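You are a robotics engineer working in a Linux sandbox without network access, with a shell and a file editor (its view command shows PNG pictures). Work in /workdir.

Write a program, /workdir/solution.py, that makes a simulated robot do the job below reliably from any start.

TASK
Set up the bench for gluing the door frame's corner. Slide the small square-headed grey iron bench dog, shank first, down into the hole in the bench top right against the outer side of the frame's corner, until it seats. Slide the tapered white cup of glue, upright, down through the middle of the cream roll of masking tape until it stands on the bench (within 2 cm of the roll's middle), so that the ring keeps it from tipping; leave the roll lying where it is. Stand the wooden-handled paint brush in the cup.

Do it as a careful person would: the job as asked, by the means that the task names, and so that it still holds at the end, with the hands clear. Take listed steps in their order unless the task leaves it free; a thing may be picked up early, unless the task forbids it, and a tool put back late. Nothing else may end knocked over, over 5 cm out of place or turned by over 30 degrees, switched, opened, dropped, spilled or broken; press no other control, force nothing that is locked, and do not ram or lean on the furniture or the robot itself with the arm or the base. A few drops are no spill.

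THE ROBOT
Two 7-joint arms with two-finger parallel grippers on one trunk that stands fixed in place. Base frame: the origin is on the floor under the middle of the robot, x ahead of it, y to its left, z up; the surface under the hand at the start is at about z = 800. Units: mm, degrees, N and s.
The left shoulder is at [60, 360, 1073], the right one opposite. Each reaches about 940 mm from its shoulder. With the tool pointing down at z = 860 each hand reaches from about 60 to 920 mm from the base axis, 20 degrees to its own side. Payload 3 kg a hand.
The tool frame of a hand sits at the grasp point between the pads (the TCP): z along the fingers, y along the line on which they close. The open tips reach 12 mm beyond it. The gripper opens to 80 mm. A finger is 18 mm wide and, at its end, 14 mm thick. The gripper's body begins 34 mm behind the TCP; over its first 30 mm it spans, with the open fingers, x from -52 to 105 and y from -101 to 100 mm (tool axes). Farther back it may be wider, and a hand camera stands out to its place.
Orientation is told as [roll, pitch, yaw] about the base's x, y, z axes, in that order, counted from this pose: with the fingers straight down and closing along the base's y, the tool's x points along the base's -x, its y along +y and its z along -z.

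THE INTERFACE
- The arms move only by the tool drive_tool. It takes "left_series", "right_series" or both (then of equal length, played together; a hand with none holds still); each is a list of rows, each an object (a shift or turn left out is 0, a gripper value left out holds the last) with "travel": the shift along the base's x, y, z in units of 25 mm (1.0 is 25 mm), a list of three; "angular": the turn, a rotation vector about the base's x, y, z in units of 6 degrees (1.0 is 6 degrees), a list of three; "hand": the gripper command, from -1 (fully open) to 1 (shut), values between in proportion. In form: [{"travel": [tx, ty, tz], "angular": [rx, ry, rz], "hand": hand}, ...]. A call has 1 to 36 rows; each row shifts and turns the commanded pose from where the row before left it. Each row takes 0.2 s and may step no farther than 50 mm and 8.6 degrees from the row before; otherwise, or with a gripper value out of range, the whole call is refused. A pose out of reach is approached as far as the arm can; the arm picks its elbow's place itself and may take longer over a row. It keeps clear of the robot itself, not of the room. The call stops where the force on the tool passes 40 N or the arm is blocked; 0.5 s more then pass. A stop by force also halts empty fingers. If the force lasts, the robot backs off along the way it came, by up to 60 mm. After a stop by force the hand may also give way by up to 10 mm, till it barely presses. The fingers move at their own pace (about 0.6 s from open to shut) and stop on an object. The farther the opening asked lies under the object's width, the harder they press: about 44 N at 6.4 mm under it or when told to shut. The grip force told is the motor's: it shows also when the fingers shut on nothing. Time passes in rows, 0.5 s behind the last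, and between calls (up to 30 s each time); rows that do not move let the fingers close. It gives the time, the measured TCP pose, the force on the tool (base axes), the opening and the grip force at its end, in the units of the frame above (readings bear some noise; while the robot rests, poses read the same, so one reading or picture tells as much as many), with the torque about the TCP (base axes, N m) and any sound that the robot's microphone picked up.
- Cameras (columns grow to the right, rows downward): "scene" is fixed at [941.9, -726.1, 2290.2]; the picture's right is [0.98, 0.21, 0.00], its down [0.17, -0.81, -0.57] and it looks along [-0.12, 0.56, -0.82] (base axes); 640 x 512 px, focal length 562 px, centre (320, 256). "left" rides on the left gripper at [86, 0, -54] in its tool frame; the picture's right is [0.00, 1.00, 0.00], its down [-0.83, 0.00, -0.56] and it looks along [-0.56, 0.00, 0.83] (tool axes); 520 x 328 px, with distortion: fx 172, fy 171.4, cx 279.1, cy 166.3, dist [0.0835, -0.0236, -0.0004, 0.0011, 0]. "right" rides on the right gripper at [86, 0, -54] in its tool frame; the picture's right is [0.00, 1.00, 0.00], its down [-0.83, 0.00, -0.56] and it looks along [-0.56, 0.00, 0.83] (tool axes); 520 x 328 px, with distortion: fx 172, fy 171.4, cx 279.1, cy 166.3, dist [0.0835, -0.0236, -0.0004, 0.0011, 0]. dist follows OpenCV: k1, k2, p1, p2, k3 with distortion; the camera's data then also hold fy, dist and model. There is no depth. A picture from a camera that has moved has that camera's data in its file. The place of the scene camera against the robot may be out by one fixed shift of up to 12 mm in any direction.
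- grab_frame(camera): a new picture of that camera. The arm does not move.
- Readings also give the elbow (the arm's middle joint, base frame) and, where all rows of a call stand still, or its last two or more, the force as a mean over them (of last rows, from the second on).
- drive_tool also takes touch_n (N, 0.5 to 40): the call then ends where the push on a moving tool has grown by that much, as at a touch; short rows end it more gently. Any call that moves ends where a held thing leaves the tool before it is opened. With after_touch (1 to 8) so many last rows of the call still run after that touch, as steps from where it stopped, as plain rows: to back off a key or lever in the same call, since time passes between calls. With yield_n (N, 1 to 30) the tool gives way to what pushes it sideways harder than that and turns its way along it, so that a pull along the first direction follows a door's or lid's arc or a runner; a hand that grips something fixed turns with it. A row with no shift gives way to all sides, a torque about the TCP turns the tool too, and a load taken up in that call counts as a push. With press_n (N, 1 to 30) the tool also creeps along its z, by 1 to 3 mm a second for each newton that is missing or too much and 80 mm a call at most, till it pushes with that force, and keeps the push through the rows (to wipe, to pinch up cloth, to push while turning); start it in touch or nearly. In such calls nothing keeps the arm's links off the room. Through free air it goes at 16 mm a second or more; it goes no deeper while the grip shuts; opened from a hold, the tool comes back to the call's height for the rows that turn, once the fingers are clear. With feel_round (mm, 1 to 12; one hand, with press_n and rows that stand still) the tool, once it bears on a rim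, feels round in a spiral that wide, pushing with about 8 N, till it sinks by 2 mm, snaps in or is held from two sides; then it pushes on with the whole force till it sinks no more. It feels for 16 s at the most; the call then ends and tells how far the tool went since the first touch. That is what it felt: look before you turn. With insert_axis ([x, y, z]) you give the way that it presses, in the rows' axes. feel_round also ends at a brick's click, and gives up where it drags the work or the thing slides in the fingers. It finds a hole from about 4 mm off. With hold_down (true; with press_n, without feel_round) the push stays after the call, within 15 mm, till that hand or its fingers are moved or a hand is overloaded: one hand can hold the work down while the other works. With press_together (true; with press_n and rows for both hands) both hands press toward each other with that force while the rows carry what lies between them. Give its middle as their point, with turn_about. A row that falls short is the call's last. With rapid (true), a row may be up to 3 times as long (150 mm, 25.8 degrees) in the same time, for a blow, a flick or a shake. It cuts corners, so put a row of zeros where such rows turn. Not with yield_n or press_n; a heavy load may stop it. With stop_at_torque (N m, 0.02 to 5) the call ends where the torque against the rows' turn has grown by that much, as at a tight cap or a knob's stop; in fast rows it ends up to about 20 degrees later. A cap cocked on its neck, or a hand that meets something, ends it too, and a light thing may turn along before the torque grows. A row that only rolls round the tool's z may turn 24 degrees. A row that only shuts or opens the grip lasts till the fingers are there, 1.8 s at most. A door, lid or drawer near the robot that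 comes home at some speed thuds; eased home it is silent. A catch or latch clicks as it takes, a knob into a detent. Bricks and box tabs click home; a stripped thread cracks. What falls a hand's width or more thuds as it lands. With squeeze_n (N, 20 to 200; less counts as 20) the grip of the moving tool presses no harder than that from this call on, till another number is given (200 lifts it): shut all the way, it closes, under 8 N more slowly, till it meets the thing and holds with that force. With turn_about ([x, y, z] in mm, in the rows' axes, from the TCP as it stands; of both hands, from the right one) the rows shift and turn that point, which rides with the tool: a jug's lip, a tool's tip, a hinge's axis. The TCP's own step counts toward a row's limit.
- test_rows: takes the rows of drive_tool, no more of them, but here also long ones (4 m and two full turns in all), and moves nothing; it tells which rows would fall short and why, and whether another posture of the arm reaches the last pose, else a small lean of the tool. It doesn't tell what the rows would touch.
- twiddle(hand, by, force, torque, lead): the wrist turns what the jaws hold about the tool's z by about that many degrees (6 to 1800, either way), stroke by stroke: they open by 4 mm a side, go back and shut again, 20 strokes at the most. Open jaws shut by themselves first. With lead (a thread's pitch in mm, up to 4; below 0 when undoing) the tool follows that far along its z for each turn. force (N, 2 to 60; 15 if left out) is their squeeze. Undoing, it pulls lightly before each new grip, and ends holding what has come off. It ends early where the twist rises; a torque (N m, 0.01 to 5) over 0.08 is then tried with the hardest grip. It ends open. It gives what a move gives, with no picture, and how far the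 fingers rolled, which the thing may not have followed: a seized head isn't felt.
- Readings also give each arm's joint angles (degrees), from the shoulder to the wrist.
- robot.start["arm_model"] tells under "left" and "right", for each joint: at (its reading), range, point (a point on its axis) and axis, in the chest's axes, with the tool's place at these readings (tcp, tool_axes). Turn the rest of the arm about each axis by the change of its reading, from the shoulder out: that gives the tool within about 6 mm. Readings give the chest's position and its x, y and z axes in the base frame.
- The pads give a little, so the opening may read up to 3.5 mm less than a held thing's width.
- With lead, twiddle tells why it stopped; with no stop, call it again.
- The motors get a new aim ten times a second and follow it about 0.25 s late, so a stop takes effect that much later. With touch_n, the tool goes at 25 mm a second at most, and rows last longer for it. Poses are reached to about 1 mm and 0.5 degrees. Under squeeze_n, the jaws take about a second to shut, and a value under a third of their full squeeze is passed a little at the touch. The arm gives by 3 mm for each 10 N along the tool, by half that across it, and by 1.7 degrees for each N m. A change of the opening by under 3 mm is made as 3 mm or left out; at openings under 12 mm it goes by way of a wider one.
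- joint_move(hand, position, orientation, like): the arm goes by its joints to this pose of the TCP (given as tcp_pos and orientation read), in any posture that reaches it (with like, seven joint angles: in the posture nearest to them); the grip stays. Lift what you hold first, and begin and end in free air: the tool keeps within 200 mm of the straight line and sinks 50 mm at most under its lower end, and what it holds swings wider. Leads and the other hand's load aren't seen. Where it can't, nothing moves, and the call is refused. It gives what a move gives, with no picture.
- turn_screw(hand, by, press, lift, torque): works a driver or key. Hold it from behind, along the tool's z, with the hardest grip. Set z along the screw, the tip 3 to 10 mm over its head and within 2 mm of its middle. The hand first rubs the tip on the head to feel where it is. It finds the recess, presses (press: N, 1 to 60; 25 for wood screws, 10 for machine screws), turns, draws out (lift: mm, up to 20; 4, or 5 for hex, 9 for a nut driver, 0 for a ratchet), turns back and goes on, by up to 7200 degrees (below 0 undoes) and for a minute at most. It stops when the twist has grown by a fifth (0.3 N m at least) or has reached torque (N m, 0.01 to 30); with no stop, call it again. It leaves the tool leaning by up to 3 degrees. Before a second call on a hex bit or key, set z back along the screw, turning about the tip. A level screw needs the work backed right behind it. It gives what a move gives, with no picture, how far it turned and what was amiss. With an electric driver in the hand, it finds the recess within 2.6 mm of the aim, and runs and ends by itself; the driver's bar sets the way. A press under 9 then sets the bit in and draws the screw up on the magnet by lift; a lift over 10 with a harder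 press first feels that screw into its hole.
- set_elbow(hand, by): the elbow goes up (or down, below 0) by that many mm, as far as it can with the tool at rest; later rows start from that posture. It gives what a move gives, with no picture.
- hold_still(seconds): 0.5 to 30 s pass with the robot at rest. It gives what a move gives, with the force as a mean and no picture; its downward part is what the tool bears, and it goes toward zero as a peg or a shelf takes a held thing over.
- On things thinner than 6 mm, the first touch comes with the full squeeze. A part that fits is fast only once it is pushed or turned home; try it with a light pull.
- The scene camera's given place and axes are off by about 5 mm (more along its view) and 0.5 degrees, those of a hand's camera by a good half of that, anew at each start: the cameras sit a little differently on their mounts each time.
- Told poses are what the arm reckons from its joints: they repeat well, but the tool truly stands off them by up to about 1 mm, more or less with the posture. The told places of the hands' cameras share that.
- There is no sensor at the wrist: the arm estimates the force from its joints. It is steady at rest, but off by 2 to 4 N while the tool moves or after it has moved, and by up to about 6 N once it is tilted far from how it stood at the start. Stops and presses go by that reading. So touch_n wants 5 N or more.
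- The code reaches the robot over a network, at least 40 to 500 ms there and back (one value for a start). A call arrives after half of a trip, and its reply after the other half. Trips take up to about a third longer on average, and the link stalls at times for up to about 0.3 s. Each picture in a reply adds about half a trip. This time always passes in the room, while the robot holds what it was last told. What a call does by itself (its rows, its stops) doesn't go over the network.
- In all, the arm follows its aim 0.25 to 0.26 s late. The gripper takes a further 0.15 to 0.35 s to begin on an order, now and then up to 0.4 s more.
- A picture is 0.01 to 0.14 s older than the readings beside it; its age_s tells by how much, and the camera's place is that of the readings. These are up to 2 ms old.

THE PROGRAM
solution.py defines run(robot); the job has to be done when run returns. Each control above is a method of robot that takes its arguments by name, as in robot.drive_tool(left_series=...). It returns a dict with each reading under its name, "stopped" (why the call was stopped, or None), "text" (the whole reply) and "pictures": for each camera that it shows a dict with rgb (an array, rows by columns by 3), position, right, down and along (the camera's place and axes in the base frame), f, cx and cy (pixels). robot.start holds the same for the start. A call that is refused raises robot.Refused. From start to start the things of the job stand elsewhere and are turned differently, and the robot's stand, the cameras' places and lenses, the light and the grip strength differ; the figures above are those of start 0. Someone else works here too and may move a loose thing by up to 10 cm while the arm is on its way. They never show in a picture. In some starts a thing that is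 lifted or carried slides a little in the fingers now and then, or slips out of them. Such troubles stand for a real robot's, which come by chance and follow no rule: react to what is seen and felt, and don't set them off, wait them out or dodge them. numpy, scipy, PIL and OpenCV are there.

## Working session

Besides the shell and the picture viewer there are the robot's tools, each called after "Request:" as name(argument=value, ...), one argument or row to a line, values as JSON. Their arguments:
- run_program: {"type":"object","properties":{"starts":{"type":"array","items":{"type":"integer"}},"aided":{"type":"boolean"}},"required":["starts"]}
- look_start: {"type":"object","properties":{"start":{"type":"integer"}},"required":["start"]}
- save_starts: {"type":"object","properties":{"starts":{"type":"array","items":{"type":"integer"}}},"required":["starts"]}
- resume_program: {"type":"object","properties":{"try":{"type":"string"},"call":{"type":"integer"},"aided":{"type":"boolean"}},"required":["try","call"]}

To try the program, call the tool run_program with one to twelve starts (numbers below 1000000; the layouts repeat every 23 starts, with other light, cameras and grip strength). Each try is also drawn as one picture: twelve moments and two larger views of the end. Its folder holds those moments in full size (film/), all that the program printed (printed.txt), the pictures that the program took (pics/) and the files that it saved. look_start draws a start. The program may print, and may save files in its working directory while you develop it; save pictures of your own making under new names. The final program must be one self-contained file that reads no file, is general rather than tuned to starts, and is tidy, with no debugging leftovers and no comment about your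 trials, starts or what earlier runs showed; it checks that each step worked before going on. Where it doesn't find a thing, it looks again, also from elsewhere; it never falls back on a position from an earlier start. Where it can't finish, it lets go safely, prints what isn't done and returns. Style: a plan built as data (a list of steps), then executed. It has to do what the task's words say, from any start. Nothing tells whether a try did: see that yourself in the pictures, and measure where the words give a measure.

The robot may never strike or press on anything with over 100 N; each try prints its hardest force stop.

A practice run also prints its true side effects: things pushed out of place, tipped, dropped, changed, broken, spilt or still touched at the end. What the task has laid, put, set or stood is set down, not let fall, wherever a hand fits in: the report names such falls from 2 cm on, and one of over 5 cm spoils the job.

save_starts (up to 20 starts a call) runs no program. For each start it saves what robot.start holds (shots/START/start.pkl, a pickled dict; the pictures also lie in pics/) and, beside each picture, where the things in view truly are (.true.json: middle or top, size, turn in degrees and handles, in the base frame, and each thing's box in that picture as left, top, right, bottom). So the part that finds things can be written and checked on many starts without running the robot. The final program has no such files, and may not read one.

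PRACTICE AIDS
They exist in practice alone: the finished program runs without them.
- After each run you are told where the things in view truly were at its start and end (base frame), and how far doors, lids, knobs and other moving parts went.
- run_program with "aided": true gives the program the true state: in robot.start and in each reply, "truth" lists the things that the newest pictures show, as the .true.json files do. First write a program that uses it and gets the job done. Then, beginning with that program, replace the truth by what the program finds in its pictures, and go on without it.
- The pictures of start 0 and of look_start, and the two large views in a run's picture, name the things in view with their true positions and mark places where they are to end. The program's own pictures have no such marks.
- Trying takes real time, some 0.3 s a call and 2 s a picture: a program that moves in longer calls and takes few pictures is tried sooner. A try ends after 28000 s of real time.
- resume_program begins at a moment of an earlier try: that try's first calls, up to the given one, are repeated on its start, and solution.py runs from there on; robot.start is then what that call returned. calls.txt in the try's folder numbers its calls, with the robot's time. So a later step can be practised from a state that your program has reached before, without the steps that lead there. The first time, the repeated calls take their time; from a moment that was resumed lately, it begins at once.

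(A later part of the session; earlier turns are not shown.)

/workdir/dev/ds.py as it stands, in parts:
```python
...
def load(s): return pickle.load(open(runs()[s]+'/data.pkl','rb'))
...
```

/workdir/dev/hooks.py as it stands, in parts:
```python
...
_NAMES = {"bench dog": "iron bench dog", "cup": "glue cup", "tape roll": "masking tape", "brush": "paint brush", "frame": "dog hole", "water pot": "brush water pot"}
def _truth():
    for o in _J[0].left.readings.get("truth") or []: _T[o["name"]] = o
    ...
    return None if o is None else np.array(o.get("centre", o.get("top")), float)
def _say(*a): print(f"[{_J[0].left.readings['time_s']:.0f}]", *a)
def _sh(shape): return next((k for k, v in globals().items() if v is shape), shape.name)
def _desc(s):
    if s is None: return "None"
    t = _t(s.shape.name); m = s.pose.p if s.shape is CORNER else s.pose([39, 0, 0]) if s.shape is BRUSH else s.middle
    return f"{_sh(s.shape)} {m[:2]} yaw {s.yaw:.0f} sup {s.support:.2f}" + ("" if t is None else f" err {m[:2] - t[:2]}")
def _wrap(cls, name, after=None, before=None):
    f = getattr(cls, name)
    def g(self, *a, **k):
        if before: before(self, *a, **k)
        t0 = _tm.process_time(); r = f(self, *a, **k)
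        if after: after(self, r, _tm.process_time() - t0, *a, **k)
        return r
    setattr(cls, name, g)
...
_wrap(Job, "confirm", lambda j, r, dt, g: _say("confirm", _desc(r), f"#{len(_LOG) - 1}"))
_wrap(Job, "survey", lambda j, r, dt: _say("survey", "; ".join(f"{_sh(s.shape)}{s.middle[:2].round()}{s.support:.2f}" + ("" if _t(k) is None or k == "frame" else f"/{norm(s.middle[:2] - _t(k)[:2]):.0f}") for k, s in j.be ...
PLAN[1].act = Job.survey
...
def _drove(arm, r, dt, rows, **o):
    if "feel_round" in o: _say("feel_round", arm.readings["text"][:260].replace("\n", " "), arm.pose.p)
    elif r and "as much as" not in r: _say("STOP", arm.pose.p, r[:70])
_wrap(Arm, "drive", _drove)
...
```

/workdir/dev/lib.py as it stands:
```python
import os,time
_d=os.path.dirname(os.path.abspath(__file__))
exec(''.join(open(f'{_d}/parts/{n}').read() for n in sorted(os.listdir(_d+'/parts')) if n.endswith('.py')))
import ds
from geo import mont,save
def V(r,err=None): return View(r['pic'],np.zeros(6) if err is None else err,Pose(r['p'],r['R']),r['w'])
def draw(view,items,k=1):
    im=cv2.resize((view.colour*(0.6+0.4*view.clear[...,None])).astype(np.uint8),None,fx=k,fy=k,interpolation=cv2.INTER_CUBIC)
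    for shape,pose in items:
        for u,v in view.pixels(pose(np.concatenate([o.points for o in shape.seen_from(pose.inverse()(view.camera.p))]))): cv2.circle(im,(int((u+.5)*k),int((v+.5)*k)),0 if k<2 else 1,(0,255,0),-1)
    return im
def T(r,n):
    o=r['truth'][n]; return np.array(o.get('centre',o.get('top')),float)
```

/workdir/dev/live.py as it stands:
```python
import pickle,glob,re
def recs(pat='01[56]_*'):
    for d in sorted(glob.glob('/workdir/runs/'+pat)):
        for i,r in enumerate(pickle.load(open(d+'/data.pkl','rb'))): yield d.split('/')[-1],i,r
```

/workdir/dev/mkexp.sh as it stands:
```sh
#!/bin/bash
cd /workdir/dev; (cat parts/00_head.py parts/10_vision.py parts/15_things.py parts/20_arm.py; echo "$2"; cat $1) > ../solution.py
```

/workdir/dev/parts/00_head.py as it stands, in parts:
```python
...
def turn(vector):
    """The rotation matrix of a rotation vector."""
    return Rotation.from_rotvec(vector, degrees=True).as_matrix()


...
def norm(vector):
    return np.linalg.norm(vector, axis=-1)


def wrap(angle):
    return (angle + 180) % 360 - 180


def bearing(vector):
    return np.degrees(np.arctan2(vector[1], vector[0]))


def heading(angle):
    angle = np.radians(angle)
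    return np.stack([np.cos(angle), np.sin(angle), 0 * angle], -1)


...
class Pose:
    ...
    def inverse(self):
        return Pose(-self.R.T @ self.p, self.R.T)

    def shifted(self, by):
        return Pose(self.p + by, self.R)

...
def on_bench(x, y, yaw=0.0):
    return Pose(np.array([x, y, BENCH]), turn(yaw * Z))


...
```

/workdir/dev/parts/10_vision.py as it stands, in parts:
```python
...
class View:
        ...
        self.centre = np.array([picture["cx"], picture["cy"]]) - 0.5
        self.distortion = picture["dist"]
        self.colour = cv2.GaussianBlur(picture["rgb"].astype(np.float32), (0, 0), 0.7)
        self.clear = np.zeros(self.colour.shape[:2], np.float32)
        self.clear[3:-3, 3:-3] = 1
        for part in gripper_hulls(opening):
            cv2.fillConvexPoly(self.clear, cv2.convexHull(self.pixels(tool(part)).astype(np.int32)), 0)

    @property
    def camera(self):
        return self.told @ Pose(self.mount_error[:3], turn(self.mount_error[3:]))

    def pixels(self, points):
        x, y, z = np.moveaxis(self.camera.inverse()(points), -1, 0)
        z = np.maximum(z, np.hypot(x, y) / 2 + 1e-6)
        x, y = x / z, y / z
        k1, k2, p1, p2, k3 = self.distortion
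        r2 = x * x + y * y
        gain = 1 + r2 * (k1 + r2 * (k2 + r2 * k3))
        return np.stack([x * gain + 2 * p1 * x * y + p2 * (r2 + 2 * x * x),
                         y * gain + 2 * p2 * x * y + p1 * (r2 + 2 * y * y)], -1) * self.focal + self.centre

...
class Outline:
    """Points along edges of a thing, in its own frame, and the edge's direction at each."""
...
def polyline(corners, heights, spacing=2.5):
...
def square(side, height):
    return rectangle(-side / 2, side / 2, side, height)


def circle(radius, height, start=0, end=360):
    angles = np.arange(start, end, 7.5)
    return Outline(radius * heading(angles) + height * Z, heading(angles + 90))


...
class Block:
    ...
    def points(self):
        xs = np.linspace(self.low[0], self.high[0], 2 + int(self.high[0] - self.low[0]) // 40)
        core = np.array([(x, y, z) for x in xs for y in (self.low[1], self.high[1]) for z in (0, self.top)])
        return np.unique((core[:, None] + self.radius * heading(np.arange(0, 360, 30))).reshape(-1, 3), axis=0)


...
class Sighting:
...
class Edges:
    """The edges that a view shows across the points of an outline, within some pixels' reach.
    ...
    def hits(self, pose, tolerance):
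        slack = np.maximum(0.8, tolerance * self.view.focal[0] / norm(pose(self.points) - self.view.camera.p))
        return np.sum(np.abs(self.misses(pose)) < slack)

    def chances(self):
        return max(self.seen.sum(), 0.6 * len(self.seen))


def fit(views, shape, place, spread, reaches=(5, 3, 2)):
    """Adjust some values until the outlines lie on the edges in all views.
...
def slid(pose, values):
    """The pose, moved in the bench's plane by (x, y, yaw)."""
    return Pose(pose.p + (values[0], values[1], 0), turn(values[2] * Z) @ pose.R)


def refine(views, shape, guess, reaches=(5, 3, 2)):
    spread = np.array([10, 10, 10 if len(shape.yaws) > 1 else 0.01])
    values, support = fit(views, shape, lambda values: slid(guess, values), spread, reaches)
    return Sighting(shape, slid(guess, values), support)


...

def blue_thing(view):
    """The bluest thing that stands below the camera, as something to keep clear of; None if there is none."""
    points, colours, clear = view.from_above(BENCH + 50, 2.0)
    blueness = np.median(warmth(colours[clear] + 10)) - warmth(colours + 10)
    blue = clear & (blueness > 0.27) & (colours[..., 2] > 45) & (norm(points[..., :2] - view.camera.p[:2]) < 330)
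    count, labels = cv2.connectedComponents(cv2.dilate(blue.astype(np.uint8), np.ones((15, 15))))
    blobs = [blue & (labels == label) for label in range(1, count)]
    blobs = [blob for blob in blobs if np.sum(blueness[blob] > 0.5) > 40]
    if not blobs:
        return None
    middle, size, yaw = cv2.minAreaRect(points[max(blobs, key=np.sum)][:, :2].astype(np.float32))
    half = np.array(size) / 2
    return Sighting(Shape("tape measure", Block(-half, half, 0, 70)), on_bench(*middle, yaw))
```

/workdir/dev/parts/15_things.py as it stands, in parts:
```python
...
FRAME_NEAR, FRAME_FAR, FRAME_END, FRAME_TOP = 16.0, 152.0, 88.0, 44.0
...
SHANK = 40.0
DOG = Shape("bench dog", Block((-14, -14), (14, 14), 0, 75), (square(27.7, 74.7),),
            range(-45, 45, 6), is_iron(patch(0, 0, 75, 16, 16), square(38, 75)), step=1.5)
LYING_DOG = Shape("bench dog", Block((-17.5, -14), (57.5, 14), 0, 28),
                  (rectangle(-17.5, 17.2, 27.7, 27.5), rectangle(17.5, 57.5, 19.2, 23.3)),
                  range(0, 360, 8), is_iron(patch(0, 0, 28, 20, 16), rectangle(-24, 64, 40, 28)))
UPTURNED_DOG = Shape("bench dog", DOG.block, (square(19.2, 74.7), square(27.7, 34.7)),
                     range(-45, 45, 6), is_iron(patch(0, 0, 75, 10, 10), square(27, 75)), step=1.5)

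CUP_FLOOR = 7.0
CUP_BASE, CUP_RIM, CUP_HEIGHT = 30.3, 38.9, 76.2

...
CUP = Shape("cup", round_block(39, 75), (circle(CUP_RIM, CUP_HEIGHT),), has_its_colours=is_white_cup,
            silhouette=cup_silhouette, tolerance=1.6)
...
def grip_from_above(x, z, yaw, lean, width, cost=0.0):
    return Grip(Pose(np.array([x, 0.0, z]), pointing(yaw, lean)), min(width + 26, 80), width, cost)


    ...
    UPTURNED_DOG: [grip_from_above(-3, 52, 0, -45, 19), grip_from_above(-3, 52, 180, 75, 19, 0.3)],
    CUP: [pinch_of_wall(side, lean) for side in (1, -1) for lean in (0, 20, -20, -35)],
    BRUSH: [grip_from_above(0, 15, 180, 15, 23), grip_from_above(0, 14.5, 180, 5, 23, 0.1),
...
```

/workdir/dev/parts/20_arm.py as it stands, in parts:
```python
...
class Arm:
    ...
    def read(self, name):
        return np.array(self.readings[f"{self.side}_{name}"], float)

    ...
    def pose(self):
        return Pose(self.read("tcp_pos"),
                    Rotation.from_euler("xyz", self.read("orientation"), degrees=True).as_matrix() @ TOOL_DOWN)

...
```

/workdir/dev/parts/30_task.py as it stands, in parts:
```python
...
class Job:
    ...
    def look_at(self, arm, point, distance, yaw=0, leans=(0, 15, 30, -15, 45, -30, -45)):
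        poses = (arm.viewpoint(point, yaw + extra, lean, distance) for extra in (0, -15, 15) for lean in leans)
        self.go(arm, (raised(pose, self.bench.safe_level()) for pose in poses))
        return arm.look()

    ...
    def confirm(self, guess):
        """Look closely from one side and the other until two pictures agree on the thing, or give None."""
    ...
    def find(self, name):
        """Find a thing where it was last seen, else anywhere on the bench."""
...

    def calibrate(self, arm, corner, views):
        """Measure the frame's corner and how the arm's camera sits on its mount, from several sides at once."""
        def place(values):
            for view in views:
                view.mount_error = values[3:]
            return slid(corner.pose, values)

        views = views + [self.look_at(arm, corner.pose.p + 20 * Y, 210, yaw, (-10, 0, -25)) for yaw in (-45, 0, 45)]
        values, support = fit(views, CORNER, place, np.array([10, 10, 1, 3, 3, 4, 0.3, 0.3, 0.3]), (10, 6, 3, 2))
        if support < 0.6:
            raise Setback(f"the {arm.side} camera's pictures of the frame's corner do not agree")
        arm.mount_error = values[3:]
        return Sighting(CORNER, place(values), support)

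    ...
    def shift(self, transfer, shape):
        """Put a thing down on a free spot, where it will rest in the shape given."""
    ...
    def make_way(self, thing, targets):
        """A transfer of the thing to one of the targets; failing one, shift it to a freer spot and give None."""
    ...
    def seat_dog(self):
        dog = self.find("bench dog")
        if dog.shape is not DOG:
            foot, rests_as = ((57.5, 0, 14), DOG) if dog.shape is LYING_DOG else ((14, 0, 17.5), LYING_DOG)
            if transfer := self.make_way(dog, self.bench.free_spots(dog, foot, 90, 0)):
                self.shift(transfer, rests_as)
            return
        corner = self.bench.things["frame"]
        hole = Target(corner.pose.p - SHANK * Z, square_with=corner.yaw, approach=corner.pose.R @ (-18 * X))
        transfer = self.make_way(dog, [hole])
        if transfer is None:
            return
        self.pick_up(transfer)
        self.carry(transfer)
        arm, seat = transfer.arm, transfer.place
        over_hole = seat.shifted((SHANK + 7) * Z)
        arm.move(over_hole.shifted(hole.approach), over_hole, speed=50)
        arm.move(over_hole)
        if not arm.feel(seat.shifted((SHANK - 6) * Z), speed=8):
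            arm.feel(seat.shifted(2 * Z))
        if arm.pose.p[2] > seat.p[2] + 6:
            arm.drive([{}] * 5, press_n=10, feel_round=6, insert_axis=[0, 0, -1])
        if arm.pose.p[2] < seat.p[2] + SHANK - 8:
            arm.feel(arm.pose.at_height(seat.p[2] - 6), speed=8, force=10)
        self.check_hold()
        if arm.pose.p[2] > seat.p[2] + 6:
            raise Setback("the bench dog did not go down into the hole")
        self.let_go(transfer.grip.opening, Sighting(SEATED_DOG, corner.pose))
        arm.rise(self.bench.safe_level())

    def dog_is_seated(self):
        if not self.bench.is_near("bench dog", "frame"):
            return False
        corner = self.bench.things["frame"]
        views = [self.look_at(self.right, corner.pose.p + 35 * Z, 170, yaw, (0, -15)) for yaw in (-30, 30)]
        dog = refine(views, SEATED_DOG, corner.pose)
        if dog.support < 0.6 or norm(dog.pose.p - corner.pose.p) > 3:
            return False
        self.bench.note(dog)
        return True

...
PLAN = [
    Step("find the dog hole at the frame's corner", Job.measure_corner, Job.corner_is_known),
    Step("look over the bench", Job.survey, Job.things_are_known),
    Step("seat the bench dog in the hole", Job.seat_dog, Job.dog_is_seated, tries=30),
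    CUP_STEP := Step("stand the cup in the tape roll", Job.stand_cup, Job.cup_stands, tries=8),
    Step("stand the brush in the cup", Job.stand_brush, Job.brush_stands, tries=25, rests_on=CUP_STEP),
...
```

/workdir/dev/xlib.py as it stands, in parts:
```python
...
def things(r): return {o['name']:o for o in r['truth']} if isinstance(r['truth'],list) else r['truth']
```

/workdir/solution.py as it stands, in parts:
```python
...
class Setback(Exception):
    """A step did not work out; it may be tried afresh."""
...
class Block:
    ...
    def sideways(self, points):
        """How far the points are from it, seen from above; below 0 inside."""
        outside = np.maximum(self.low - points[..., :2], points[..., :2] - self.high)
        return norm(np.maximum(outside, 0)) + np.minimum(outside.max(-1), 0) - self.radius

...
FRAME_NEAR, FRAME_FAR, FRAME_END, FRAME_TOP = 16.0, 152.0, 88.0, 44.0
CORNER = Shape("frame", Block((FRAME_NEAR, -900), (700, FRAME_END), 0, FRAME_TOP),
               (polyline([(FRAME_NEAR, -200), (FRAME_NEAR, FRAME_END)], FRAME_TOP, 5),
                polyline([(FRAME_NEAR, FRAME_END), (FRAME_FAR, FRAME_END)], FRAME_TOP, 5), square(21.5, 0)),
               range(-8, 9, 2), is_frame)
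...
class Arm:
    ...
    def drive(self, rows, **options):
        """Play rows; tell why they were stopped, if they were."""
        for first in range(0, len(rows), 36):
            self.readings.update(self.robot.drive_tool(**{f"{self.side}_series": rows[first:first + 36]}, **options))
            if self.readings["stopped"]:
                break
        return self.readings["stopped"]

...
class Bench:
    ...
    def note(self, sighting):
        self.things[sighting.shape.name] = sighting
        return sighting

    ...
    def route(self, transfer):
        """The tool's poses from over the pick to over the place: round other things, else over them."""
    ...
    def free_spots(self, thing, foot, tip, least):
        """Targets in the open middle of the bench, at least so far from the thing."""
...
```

View /workdir/dev/a.png

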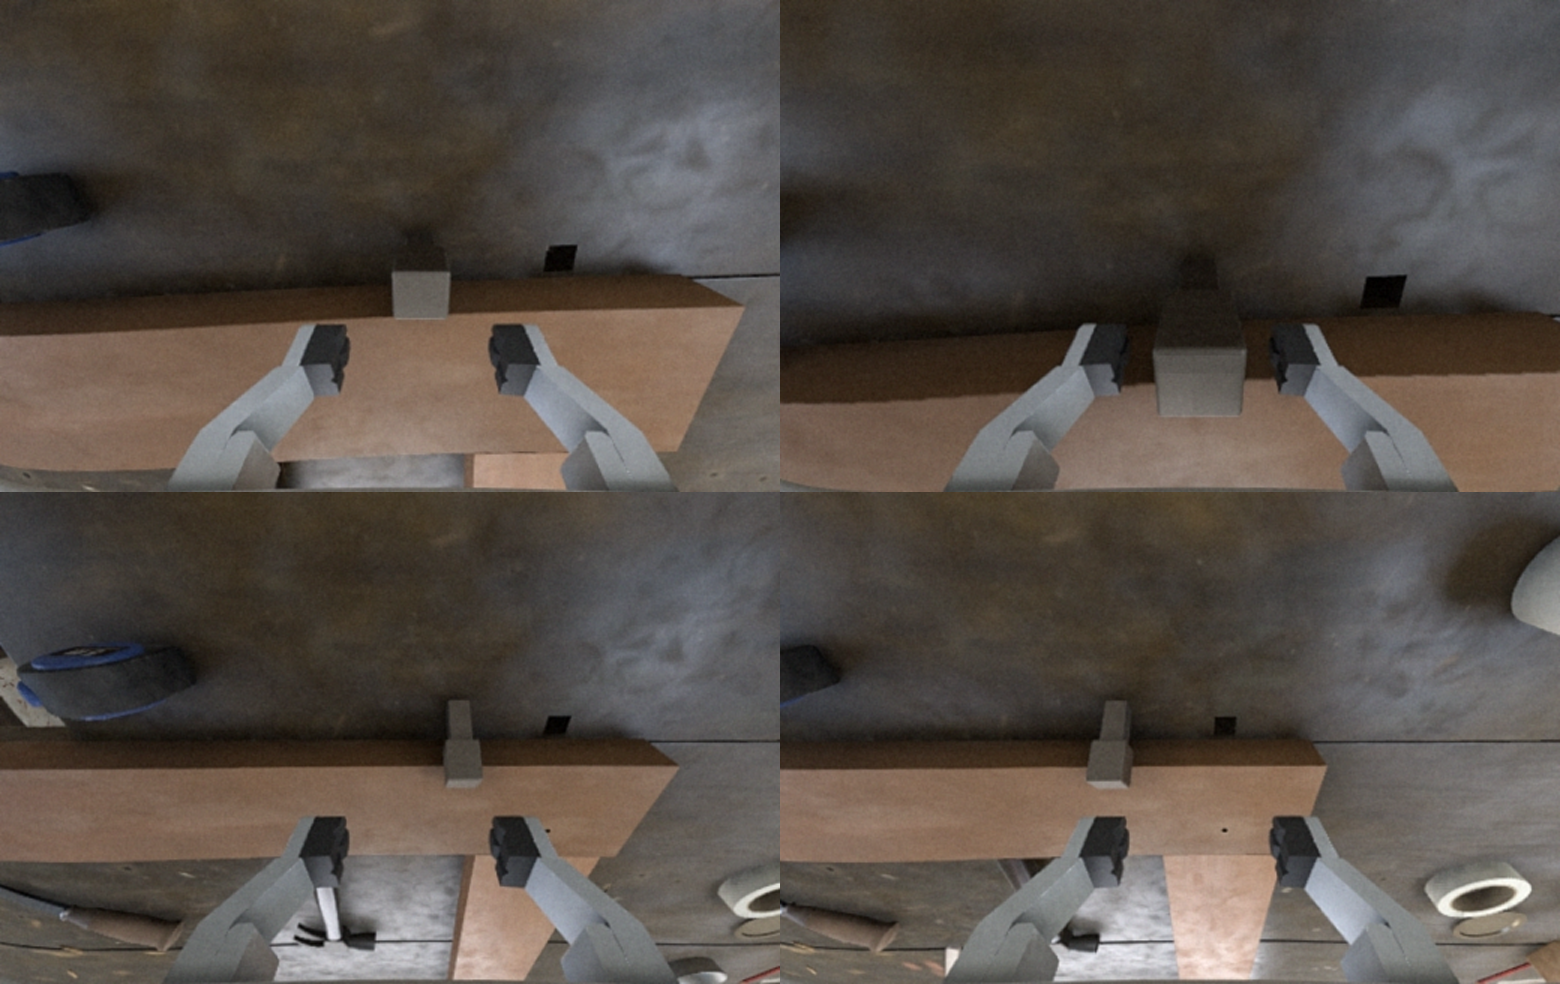

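```bash
cd /workdir/dev; cat ds.py; ls ../runs/*/data.pkl | wc -l; python3 - <<'EOF'
import pickle,glob,collections
for f in sorted(glob.glob('/workdir/runs/*/data.pkl')):
    D=pickle.load(open(f,'rb'))
    try: c=collections.Counter(r['truth']['iron bench dog']['tilt'] for r in D if 'iron bench dog' in r['truth'])
    except Exception as e: print(f,'ERR',e); continue
    if set(c)-{0,1}: print(f.split('/')[-2],dict(c),list(D[0].keys()))
EOF
grep -l "left the tool" ../runs/*/printed.txt | wc -l; grep -h "left the tool" ../runs/*/printed.txt | grep -o "in row [0-9]*" | sort | uniq -c
```

```text
import pickle,glob,re,numpy as np
def runs():
    out={}
    for d in sorted(glob.glob('/workdir/runs/01[234]_start*')):
        out[int(re.search(r'start(\d+)',d).group(1))]=d
    return dict(sorted(out.items()))
def load(s): return pickle.load(open(runs()[s]+'/data.pkl','rb'))
def shots(tag,side=None):
    for s in runs():
        for i,r in enumerate(load(s)):
            if r['tag']==tag and (side is None or r['side']==side): yield s,i,r
41
012_start24 {0: 11, 90: 12} ['pic', 'side', 'tag', 'p', 'R', 'w', 'truth', 'q']
012_start25 {0: 10, 1: 1, 90: 12} ['pic', 'side', 'tag', 'p', 'R', 'w', 'truth', 'q']
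012_start26 {0: 11, 90: 12} ['pic', 'side', 'tag', 'p', 'R', 'w', 'truth', 'q']
013_start27 {0: 11, 90: 12} ['pic', 'side', 'tag', 'p', 'R', 'w', 'truth', 'q']
013_start29 {0: 10, 180: 10} ['pic', 'side', 'tag', 'p', 'R', 'w', 'truth', 'q']
013_start30 {0: 10, 90: 12} ['pic', 'side', 'tag', 'p', 'R', 'w', 'truth', 'q']
013_start31 {0: 11, 90: 12} ['pic', 'side', 'tag', 'p', 'R', 'w', 'truth', 'q']
013_start32 {0: 10, 1: 1, 90: 12} ['pic', 'side', 'tag', 'p', 'R', 'w', 'truth', 'q']
013_start33 {0: 10, 1: 1, 90: 12} ['pic', 'side', 'tag', 'p', 'R', 'w', 'truth', 'q']
013_start34 {0: 11, 90: 12} ['pic', 'side', 'tag', 'p', 'R', 'w', 'truth', 'q']
013_start35 {0: 10, 90: 12} ['pic', 'side', 'tag', 'p', 'R', 'w', 'truth', 'q']
013_start36 {0: 11, 90: 12} ['pic', 'side', 'tag', 'p', 'R', 'w', 'truth', 'q']
014_start37 {0: 11, 90: 12} ['pic', 'side', 'tag', 'p', 'R', 'w', 'truth', 'q']
014_start38 {0: 11, 90: 12} ['pic', 'side', 'tag', 'p', 'R', 'w', 'truth', 'q']
014_start39 {0: 11, 90: 12} ['pic', 'side', 'tag', 'p', 'R', 'w', 'truth', 'q']
014_start40 {0: 10, 90: 12} ['pic', 'side', 'tag', 'p', 'R', 'w', 'truth', 'q']
014_start41 {0: 11, 90: 12} ['pic', 'side', 'tag', 'p', 'R', 'w', 'truth', 'q']
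014_start42 {0: 10, 90: 12} ['pic', 'side', 'tag', 'p', 'R', 'w', 'truth', 'q']
014_start43 {0: 11, 90: 12} ['pic', 'side', 'tag', 'p', 'R', 'w', 'truth', 'q']
014_start44 {0: 11, 90: 12} ['pic', 'side', 'tag', 'p', 'R', 'w', 'truth', 'q']
014_start45 {0: 11, 90: 12} ['pic', 'side', 'tag', 'p', 'R', 'w', 'truth', 'q']
014_start46 {0: 11, 90: 12} ['pic', 'side', 'tag', 'p', 'R', 'w', 'truth', 'q']
022_start10 {0: 16, 33: 25} ['pic', 'side', 'tag', 'p', 'R', 'w', 'truth', 'err', 't', 'things']
22
      1 in row 10
      1 in row 14
      2 in row 3
      6 in row 4
     10 in row 5
     10 in row 6
      6 in row 7
      3 in row 8
      2 in row 9
```

```bash
cd /workdir/dev; cat > wire.py <<'EOF'
from lib import *
def box_edges(side, low, high):
    posts = [polyline([(x * side / 2, y * side / 2)] * 2, (low, high)) for x in (-1, 1) for y in (-1, 1)]
    return sum(posts, square(side, low) + square(side, high))
DOG_EDGES = box_edges(27.7, SHANK, 74.7) + box_edges(19.2, 0, SHANK)
def dog_silhouette(own):
    def seen_from(eye):
        sight = own.inverse()(eye) - DOG_EDGES.points
        rays = DOG_EDGES.points[:, None] + (sight / norm(sight)[:, None])[:, None] * np.arange(2, 70, 3)[:, None]
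        inside = (np.abs(rays[..., :2]).max(-1) < np.where(rays[..., 2] > SHANK, 13.7, 9.45)) & (np.abs(rays[..., 2] - 37.35) < 37.2)
        shown = ~inside.any(1)
        return Outline(own(DOG_EDGES.points[shown]), DOG_EDGES.along[shown] @ own.R.T)
    return seen_from
def leaning(tilt):
    own = Pose(np.array([0, 0, 9.6 * np.sin(np.radians(tilt))]), turn(tilt * Y))
    pts = own(DOG_EDGES.points)
    own = own.shifted(-pts[pts[:, 2] < FRAME_TOP + 1, 0].max() * X)
    return replace(DOG, silhouette=dog_silhouette(own)), own
WD = replace(DOG, silhouette=dog_silhouette(Pose(np.zeros(3), np.eye(3))))
WL = replace(LYING_DOG, silhouette=dog_silhouette(Pose(np.array([57.5, 0, 13.85]), turn(-90 * Y))))
WU = replace(UPTURNED_DOG, silhouette=dog_silhouette(Pose(np.array([0, 0, 74.7]), turn(180 * Y))))
EOF
cat > t15.py <<'EOF'
from wire import *
import live,collections
np.set_printoptions(precision=2,suppress=True,linewidth=200)
res=collections.defaultdict(list)
for run,i,r in live.recs('0[12][0-9]_*') if False else [x for p in ('01[2-7]_*','022_*') for x in live.recs(p)]:
    o=r['truth'].get('iron bench dog')
    if not o or o['centre'][2]<805: continue
    v=V(r,r.get('err')); c=np.array(o['centre']); d=norm(v.camera.p-c); px=v.pixels(c[None])[0]
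    if d>300 or not(60<px[0]<460 and 30<px[1]<210): continue
    if o['tilt']==0 and abs(c[2]-837)<1.5: pairs=[(DOG,WD,on_bench(c[0],c[1],o['yaw']))]; k='up'
    elif o['tilt']==180: pairs=[(UPTURNED_DOG,WU,on_bench(c[0],c[1],o['yaw']))]; k='down'
    elif o['tilt']==90:
        g=[on_bench(*(c-20*heading(o['yaw']+a))[:2],o['yaw']+a) for a in (0,90,180,270)]
        g=max(g,key=lambda p:refine([v],LYING_DOG,p).support); pairs=[(LYING_DOG,WL,g)]; k='lying'
    else: continue
    for a,b,g in pairs:
        sa,sb=refine([v],a,g),refine([v],b,g)
        row=[sa.support,sb.support,norm(sa.pose.p-g.p),norm(sb.pose.p-g.p),abs(wrap(sa.yaw-bearing(g.R@X))),abs(wrap(sb.yaw-bearing(g.R@X)))]
        if k=='up':
            best=0
            for t in (14,22):
                sh,own=leaning(t)
                for q in range(0,360,90):
                    R=turn(q*Z)@sa.pose.R
                    best=max(best,refine([v],sh,Pose(sa.pose.p-R@(own([0,0,74.7])*(1,1,0)),R)).support)
            row+= [best, sb.support-best]
        res[k+('c' if 'err' in r else '')+('near' if d<160 else '')].append(row)
for k,a in res.items():
    a=np.array(a); print(k,len(a)); print(np.percentile(a,[0,5,50,95,100],axis=0))
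EOF
time python3 t15.py
```

```text
up 60
[[ 0.05  0.27  0.2   0.23  0.01  0.05  0.14 -0.3 ]
 [ 0.44  0.39  0.61  0.76  0.06  0.1   0.18 -0.18]
 [ 1.    0.63  2.54  2.71  0.44  0.66  0.42  0.16]
 [ 1.    0.79  6.28  5.07  1.37  3.1   0.8   0.4 ]
 [ 1.    0.88 10.13  8.14  3.16  4.15  0.84  0.49]]
upnear 73
[[ 0.22  0.14  0.12  0.22  0.01  0.    0.22 -0.1 ]
 [ 0.39  0.26  0.28  0.45  0.04  0.05  0.28 -0.05]
 [ 0.92  0.63  2.18  2.12  0.26  0.53  0.45  0.17]
 [ 1.    0.85  3.74  3.8   1.42  3.73  0.55  0.4 ]
 [ 1.    0.9   3.99  4.37  3.09  5.54  0.63  0.43]]
lying 47
[[0.51 0.31 0.1  0.19 0.01 0.02]
 [0.59 0.45 0.73 0.54 0.05 0.06]
 [0.9  0.75 2.15 2.11 0.31 0.26]
 [1.   0.86 4.71 4.66 6.75 6.64]
 [1.   0.91 6.05 5.91 8.09 7.85]]
downnear 2
[[0.76 0.65 0.87 0.99 0.58 0.4 ]
 [0.77 0.66 0.88 1.01 0.59 0.61]
 [0.81 0.72 1.   1.14 0.65 2.54]
 [0.86 0.78 1.11 1.27 0.72 4.47]
 [0.86 0.79 1.12 1.28 0.73 4.68]]
upc 92
[[0.   0.35 0.   0.1  0.   0.07 0.18 0.03]
 [0.52 0.44 0.24 0.5  0.   0.11 0.23 0.1 ]
 [1.   0.68 0.96 1.09 0.24 0.72 0.42 0.27]
 [1.   0.86 4.77 4.86 0.72 2.68 0.59 0.44]
 [1.   0.89 7.75 6.86 0.92 9.52 0.64 0.61]]
upcnear 20
[[ 0.36  0.24  0.27  0.49  0.    0.02  0.29 -0.05]
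 [ 0.49  0.59  0.27  0.5   0.    0.03  0.37  0.16]
 [ 0.96  0.75  0.8   1.1   0.26  0.48  0.47  0.3 ]
 [ 1.    0.94  1.44  2.48  0.66  1.55  0.55  0.46]
 [ 1.    0.94  1.71  2.64  1.17  2.84  0.57  0.54]]
real	0m33.749s
user	0m32.526s
sys	0m1.320s
```

```bash
cd /workdir/dev; python3 - <<'EOF'
p='parts/15_things.py'; s=open(p).read()
s=s.replace('''CUP_FLOOR = 7.0
''','''DOG_EDGES = box_edges(27.7, SHANK, 74.7) + box_edges(19.2, 0, SHANK)


def dog_silhouette(eye):
    """Those of the dog's edges that it does not hide itself."""
    sight = eye - DOG_EDGES.points
    rays = DOG_EDGES.points + np.arange(2, 70, 3)[:, None, None] * sight / norm(sight)[:, None]
    half = np.where(rays[..., 2] > SHANK, 13.7, 9.45) * (np.abs(rays[..., 2] - 37.35) < 37.2)
    shown = (np.abs(rays[..., :2]).max(-1) >= half).all(0)
    return Outline(DOG_EDGES.points[shown], DOG_EDGES.along[shown])


def against_frame(yaw, tilt):
    """The dog's pose, in the axes of the frame's corner, when it has toppled against the frame's side."""
    R = turn(yaw * Z) @ turn(tilt * Y)
    x, _, z = R @ DOG_EDGES.points.T
    return Pose(np.array([FRAME_NEAR - x[z - z.min() < FRAME_TOP + 1].max(), 0, -z.min()]), R)


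LEANING_DOG = replace(DOG, silhouette=dog_silhouette)

CUP_FLOOR = 7.0
''')
s=s.replace('''    CUP: [pinch_of_wall''','''    LEANING_DOG: [grip_from_above(0, z, 0, lean, 28) for z in (64, 68) for lean in (0, -15, -30, -45)],
    CUP: [pinch_of_wall''')
open(p,'w').write(s)
p='parts/10_vision.py'; s=open(p).read()
s=s.replace('''def circle(radius''','''def box_edges(side, low, high):
    posts = [polyline([corner, corner], (low, high)) for corner in product((-side / 2, side / 2), repeat=2)]
    return sum(posts, square(side, low) + square(side, high))


def circle(radius''')
s=s.replace('''    @property
    def middle(self):''','''    @property
    def tilt(self):
        return np.degrees(np.arctan2(-self.pose.R[2, 0], self.pose.R[2, 2]))

    @property
    def middle(self):''')
s=s.replace('''def blue_thing(view):''','''def best_tilted(views, shape, poses):
    """The best supported sighting near any of the poses, with its tilt measured too."""
    def rough_support(pose):
        edges = Edges(views[0], shape.silhouette(pose.inverse()(views[0].camera.p)), pose, 3)
        return edges.hits(pose, 2.0) / edges.chances()

    def measured(guess):
        def place(values):
            return slid(guess, values) @ Pose(np.zeros(3), turn(values[3] * Y))

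        values, support = fit(views, shape, place, np.array([5, 5, 8, 4]))
        return Sighting(shape, place(values), support)

    return max(map(measured, sorted(poses, key=rough_support)[-25:]), key=lambda one: one.support)


def blue_thing(view):''')
open(p,'w').write(s)
EOF
cat > t16.py <<'EOF'
from lib import *
import pickle,glob,time
np.set_printoptions(precision=1,suppress=True,linewidth=200)
for d in sorted(glob.glob('/workdir/runs/022_*')):
    D=pickle.load(open(d+'/data.pkl','rb'))
    for i in range(len(D)-1):
        r,q=D[i],D[i+1]
        if 'confirm' in r['tag'] and 'confirm' in q['tag'] and r['side']==q['side']=='right' and i in(12,16) and 'bench dog' in r['things']:
            views=[V(x,x['err']) for x in (r,q)]
            frame=Pose(*r['things']['frame'][1:]); y=frame.inverse()(r['things']['bench dog'][1])[1]
            t0=time.time()
            poses=[frame@against_frame(yaw,tilt).shifted(dy*Y) for yaw in range(-36,37,12) for tilt in range(15,70,6) for dy in np.arange(y-80,y+80,4)]
            s=best_tilted(views,LEANING_DOG,poses); o=r['truth']['iron bench dog']
            print(d[-8:],i,f"{s.support:.2f} yaw {s.yaw:.0f} tilt {s.tilt:.1f}",s.middle,o['centre'],o['tilt'],f"{time.time()-t0:.1f}s")
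EOF
python3 t16.py
```

```text
2_start0 12 0.20 yaw 6 tilt 40.7 [ 585.3 -223.8  834.5] [454.0, -259.0, 837.0] 0 2.8s
_start10 12 0.30 yaw -2 tilt 21.3 [589.8  13.5 839.3] [580.0, 14.0, 837.0] 0 2.8s
_start10 16 0.77 yaw -0 tilt 33.4 [592.5  20.  837.4] [593.0, 20.0, 837.0] 33 2.7s
_start11 12 0.33 yaw -0 tilt 52.9 [ 577.  -211.7  830.1] [568.0, -264.0, 837.0] 0 2.8s
_start11 16 0.28 yaw -1 tilt 51.0 [ 575.8 -248.2  831.1] [566.0, -267.0, 837.0] 0 2.9s
_start30 12 0.33 yaw -2 tilt 47.9 [ 625.8 -305.8  831.9] [595.0, -357.0, 837.0] 0 2.8s
_start30 16 0.30 yaw 3 tilt 47.2 [ 622.9 -322.8  832.9] [580.0, -323.0, 837.0] 0 2.8s
_start40 12 0.29 yaw 0 tilt 43.6 [ 627.7 -329.9  834. ] [526.0, -299.0, 837.0] 0 2.7s
_start42 12 0.31 yaw -0 tilt 49.6 [ 576.  -133.8  831.8] [550.0, -182.0, 837.0] 0 2.6s
```

```bash
cd /workdir/dev; python3 - <<'EOF'
p='parts/30_task.py'; s=open(p).read()
s=s.replace('''    def calibrate(self, arm, corner, views):''','''    def find_dog(self):
        """Find the dog. If it is not where it was, or seems to overhang the frame, it may have toppled against it."""
        corner, last = self.bench.things["frame"].pose, self.bench.things.get("bench dog")
        if last:
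            dog = self.confirm(last)
            if dog and CORNER.block.sideways((corner.inverse() @ dog.pose)(dog.shape.block.points())).min() > -3:
                return dog
            y = min(corner.inverse()((dog or last).middle)[1], FRAME_END)
            views = [self.look_at(self.right, corner([0, y + shift, 35]), 210) for shift in (-55, 55)]
            rests = [against_frame(yaw, tilt) for yaw in range(-36, 37, 12) for tilt in range(15, 70, 6)]
            poses = [corner @ rest.shifted(along * Y) for rest in rests for along in np.arange(y - 100, y + 100, 4)]
            leaning = best_tilted(views, LEANING_DOG, poses)
            if leaning.support > 0.45:
                return self.bench.note(leaning)
        return self.find("bench dog")

    def calibrate(self, arm, corner, views):''')
s=s.replace('''        dog = self.find("bench dog")
        if dog.shape is not DOG:
            foot, rests_as = ((57.5, 0, 14), DOG) if dog.shape is LYING_DOG else ((14, 0, 17.5), LYING_DOG)
            if transfer := self.make_way(dog, self.bench.free_spots(dog, foot, 90, 0)):
                self.shift(transfer, rests_as)
            return
''','''        dog = self.find_dog()
        if dog.shape is not DOG:
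            self.right_dog(dog)
            return
''')
s=s.replace('''    def dog_is_seated(self):''','''    def right_dog(self, dog):
        """Tip a fallen dog onto its foot on a free spot; from standing on its head, onto its side first."""
        foot, tip, rests_as = {LEANING_DOG: ((0, 0, 0), -dog.tilt, DOG), LYING_DOG: ((57.5, 0, 14), 90, DOG),
                               UPTURNED_DOG: ((14, 0, 17.5), 90, LYING_DOG)}[dog.shape]
        if transfer := self.make_way(dog, self.bench.free_spots(dog, foot, tip, 0)):
            self.shift(transfer, rests_as)

    def dog_is_seated(self):''')
open(p,'w').write(s)
EOF
cat > mischief.py <<'EOF'

# ======== deliberate drops, for exercising the recoveries
_rng = np.random.default_rng(MSEED); _left = dict(DROPS)
_carry = Job.carry
def _bad_carry(self, tr):
    name = tr.thing.shape.name
    if _left.get(name, 0) > 0 and (tr.thing.shape is DOG or name != "bench dog" or _rng.random() < 0.15):
        _left[name] -= 1
        self.holding.trail = self.bench.route(tr)
        rows = tr.arm.rows(self.holding.trail, 110, 35); n = min(int(_rng.integers(*ROWS)), len(rows) - 1)
        rows = [dict(r) for r in (rows + [{}] * 3)[:n + 3]]
        if name == "bench dog":
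            twist = heading(_rng.uniform(0, 360)) * _rng.uniform(*TWIST) / 6 / (n + 1)
            for r in rows[:n + 1]: r["angular"] = (np.array(r.get("angular", [0, 0, 0])) + twist * min(1, 0.5 / (norm(twist) + 1e-9))).tolist()
        rows[n]["hand"] = -0.5
        tr.arm.drive(rows); tr.arm.drive([{}] * 5); _truth(); o = _T[_NAMES[name]]
        _say("DROP", name, "row", n, o["centre"], "tilt", o["tilt"], "yaw", o["yaw"])
        raise Setback("dropped")
    return _carry(self, tr)
Job.carry = _bad_carry
EOF
cat > build.sh <<'EOF'
#!/bin/bash
cd /workdir/dev
if [ "$1" = final ]; then cat parts/*.py > ../solution.py
elif [ -n "$1" ]; then (cat parts/*.py hooks.py; echo "$1"; cat mischief.py) > ../solution.py
else cat parts/*.py hooks.py > ../solution.py; fi
python3 -c "import ast;ast.parse(open('../solution.py').read())" && wc -l ../solution.py
EOF
python3 - <<'EOF'
p='/workdir/dev/hooks.py'; s=open(p).read()
s=s.replace('_wrap(Job, "survey"','_wrap(Job, "find_dog", lambda j, r, dt: r.shape is LEANING_DOG and _say("leaning", _desc(r), f"tilt {r.tilt:.0f}"))\n_wrap(Job, "survey"')
s=s.replace('''_say("feel_round", arm.readings["text"][:260].replace("\\n", " "), arm.pose.p)''','''_say("feel_round", arm.pose.p)''')
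s=s.replace('''def _say(*a): print(''','''def _say(*a): print(file=_F, *(f"[{_J[0].left.readings['time_s']:.0f}]", *a), flush=True)
_F = open("log.txt", "w"); _print = print
def print(*a, **k):
    if "file" not in k: _print(*a, file=_F, **k)
    _print(*a, **k)
def _say0(*a): print(''')
open(p,'w').write(s)
EOF
./build.sh
```

```text
1477 ../solution.py
```

Request:
run_program(
  starts=[10],
  aided=true,
)

```text
start 10: the program ran to its end; ended at 340 s after 198 calls; force stops 0; side effects: none; picture: runs/023_start10/film.png
truly, at the start (base frame, mm): iron bench dog middle [580.0, 14.0, 837.0], turned 87.0 degrees; dog hole top [598.0, 120.0, 760.0], turned -90.0 degrees; glue cup middle [480.0, 347.0, 838.0], turned 102.0 degrees; bench end top [1080.0, 750.0, 800.0], turned -90.0 degrees; paint brush middle [513.0, 513.0, 808.0], turned 145.0 degrees; tape measure middle [537.0, -240.0, 833.0], turned -90.0 degrees
truly, at the end (base frame, mm): iron bench dog middle [598.0, 120.0, 797.0], turned 90.0 degrees; dog hole top [598.0, 120.0, 760.0], turned -90.0 degrees; glue cup middle [880.0, 498.0, 838.0], turned 75.0 degrees; bench end top [1080.0, 750.0, 800.0], turned -90.0 degrees; paint brush middle [854.0, 516.0, 908.0], turned -35.0 degrees; packing block middle [450.0, 900.0, 820.0], turned -90.0 degrees; packing block middle [300.0, 900.0, 820.0], turned -90.0 degrees
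seat the bench dog in the hole: the right hand was stopped in row 4 (right hand): the held thing left the tool; the commanded pose is now the measured one
Done: the dog is seated, the cup stands in the roll and the brush in the cup.
iron bench dog [598.0, 120.0, 797.0] tilt 0; glue cup [880.0, 498.0, 838.0] tilt 0; paint brush [854.0, 516.0, 908.0] tilt 112;
```

```bash
cd /workdir/runs; cat $(ls -d 0*_start10 | tail -1)/log.txt | cut -c1-170 | tail -n +4
```

```text
[118] confirm DOG [579.4  13.7] yaw -3 sup 0.96 err [-0.6 -0.3] #13
[118] plan right grip 0 yaw -3 swing 3 tip 0.0 to [597.4 119.8 760. ] q [21. 36. 15. 98. -2. 57. 38.] 0.1s
[133] picked w 27.9 f 29 sup 0.97 held err [-0.3 -0.2 -0.5] tilt 0 #15
[135] STOP [565.7  25.3 894.5] stopped in row 4 (right hand): the held thing left the tool; the comma
seat the bench dog in the hole: the right hand was stopped in row 4 (right hand): the held thing left the tool; the commanded pose is now the measured one
[139] dog_is_seated False #15
[147] confirm DOG [579.7  14.3] yaw -3 sup 1.00 err [-0.3 -0.7] #17
[147] plan right grip 0 yaw -3 swing 3 tip 0.0 to [597.4 119.8 760. ] q [21. 36. 15. 98. -2. 57. 38.] 0.1s
[162] picked w 27.9 f 29 sup 1.00 held err [-0.3  0.5 -0.5] tilt 0 #19
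[166] carried held err [-0.7 -0.  -0.4] tilt 0 [28. 46. 17. 76. -5. 68. 44.]
[189] dog_is_seated True #21
[208] confirm ROLL [877.3 499. ] yaw -0 sup 0.69 err [-0.7 -0. ] #23
[218] confirm CUP [479.9 346.9] yaw -0 sup 0.96 err [-0.1 -0.1] #25
[218] plan left grip 4 yaw -0 swing -30 tip 0.0 to [877.3 499.  800. ] q [  4.   4.   3. 151. -18.  27.  23.] 1.6s
[232] picked w 3.2 f 29 sup 0.97 held err [-0.1 -0.1 -0.6] tilt 0 #27
[239] carried held err [ 0.1 -0.6 -0.8] tilt 1 [-10.  59.   7.  52. -13.  65. -31.]
[240] regarded held err [-0.5  0.4  0.3] tilt 1 #28
[248] lowered dz 1.1 [2.5 0.4 1.3] held err [-0.5 -0.3  0.7] tilt 1
[261] cup_stands True #30
[272] confirm BRUSH [512.2 512.7] yaw 145 sup 0.93 err [-0.8 -0.3] #32
[272] plan left grip 0 yaw 145 swing 0 tip 90 to [878.2 498.2 807. ] q [ -5.  23.  -7. 129. -13.  39. -36.] 0.1s
[286] picked w 22.9 f 29 sup 0.99 held err [-0.5 -0.2  0.5] tilt 2 #34
[293] carried held err [-0.1  1.2 -0.9] tilt 90 [ -34.   43.   25.   80.   82.   40. -117.]
[295] regarded held err [-0.7 -0.2 -0.6] tilt 90 #35
[304] lowered dz -0.4 [ 1.  -3.4  0.4] held err [-0.7 -0.3 -0.4] tilt 91
[316] at rest True
[333] brush_stands True #40
Done: the dog is seated, the cup stands in the roll and the brush in the cup.
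iron bench dog [598.0, 120.0, 797.0] tilt 0; glue cup [880.0, 498.0, 838.0] tilt 0; paint brush [854.0, 516.0, 908.0] tilt 112; 
```

```bash
cd /workdir/dev; cat >> mischief.py <<'EOF'

# ======== resuming with the knowledge of an earlier run
if "RESUME" in globals():
    _D = _pk.load(open(f"/workdir/runs/{RESUME[0]}/data.pkl", "rb"))
    _S0 = _pk.load(open(f"/workdir/shots/{int(RESUME[0].split('start')[1]) % 23}/start.pkl", "rb"))
    _init = Job.__init__
    def _resumed(self, robot):
        class R:
            start = _S0
            def __getattr__(s, k): return getattr(robot, k)
        _init(self, R()); self.left.readings.update(robot.hold_still(seconds=0.5))
        for r in _D[:RESUME[1] + 1]: getattr(self, r["side"]).mount_error = r["err"]
        for k, (sh, p, R_) in _D[RESUME[1]]["things"].items():
            if sh in globals(): self.bench.note(Sighting(globals()[sh], Pose(p, R_)))
    Job.__init__ = _resumed
    del PLAN[:RESUME[2]]
    if len(RESUME) > 3: del PLAN[RESUME[3] - RESUME[2]:-1]
EOF
./build.sh 'MSEED=1; DROPS={}; RESUME=("022_start10",16,2,3)'
```

```text
1515 ../solution.py
```

Request:
resume_program(
  try="022_start10",
  call=78,
  aided=true,
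)

```text
start 10: the program ran to its end; ended at 1125 s after 538 calls; force stops 0; side effects: none; picture: runs/024_start10/film.png
truly, at the start (base frame, mm): iron bench dog middle [580.0, 14.0, 837.0], turned 87.0 degrees; dog hole top [598.0, 120.0, 760.0], turned -90.0 degrees; glue cup middle [480.0, 347.0, 838.0], turned 102.0 degrees; bench end top [1080.0, 750.0, 800.0], turned -90.0 degrees; paint brush middle [513.0, 513.0, 808.0], turned 145.0 degrees; tape measure middle [537.0, -240.0, 833.0], turned -90.0 degrees
truly, at the end (base frame, mm): iron bench dog middle [598.0, 119.0, 797.0], turned 90.0 degrees; dog hole top [598.0, 120.0, 760.0], turned -90.0 degrees; glue cup middle [480.0, 347.0, 838.0], turned 102.0 degrees; bench end top [1080.0, 750.0, 800.0], turned -90.0 degrees; paint brush middle [513.0, 513.0, 808.0], turned 145.0 degrees; packing block middle [450.0, 900.0, 820.0], turned -90.0 degrees; packing block middle [300.0, 900.0, 820.0], turned -90.0 degrees
seat the bench dog in the hole: the right hand was stopped in row 12 (right hand): the held thing left the tool; the commanded pose is now the measured one
seat the bench dog in the hole: the bench dog is not between the fingers
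seat the bench dog in the hole: the bench dog is not between the fingers
seat the bench dog in the hole: the bench dog is not between the fingers
seat the bench dog in the hole: the bench dog is not between the fingers
seat the bench dog in the hole: the bench dog is not between the fingers
seat the bench dog in the hole: the bench dog is not between the fingers
seat the bench dog in the hole: the bench dog is not between the fingers
seat the bench dog in the hole: the bench dog is not between the fingers
seat the bench dog in the hole: the bench dog is not between the fingers
seat the bench dog in the hole: the bench dog is not between the fingers
seat the bench dog in the hole: the bench dog is not between the fingers
seat the bench dog in the hole: the bench dog is not between the fingers
seat the bench dog in the hole: the bench dog is not between the fingers
seat the bench dog in the hole: the bench dog is not between the fingers
seat the bench dog in the hole: the bench dog is not between the fingers
seat the bench dog in the hole: the bench dog is not between the fingers
seat the bench dog in the hole: the bench dog is not between the fingers
seat the bench dog in the hole: the bench dog is not between the fingers
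seat the bench dog in the hole: the bench dog is not between the fingers
seat the bench dog in the hole: the bench dog is not between the fingers
seat the bench dog in the hole: the bench dog is not between the fingers
seat the bench dog in the hole: the bench dog is not between the fingers
Done: the dog is seated, the cup stands in the roll and the brush in the cup.
iron bench dog [598.0, 119.0, 797.0] tilt 0; glue cup [480.0, 347.0, 838.0] tilt 0; paint brush [513.0, 513.0, 808.0] tilt 0;
```

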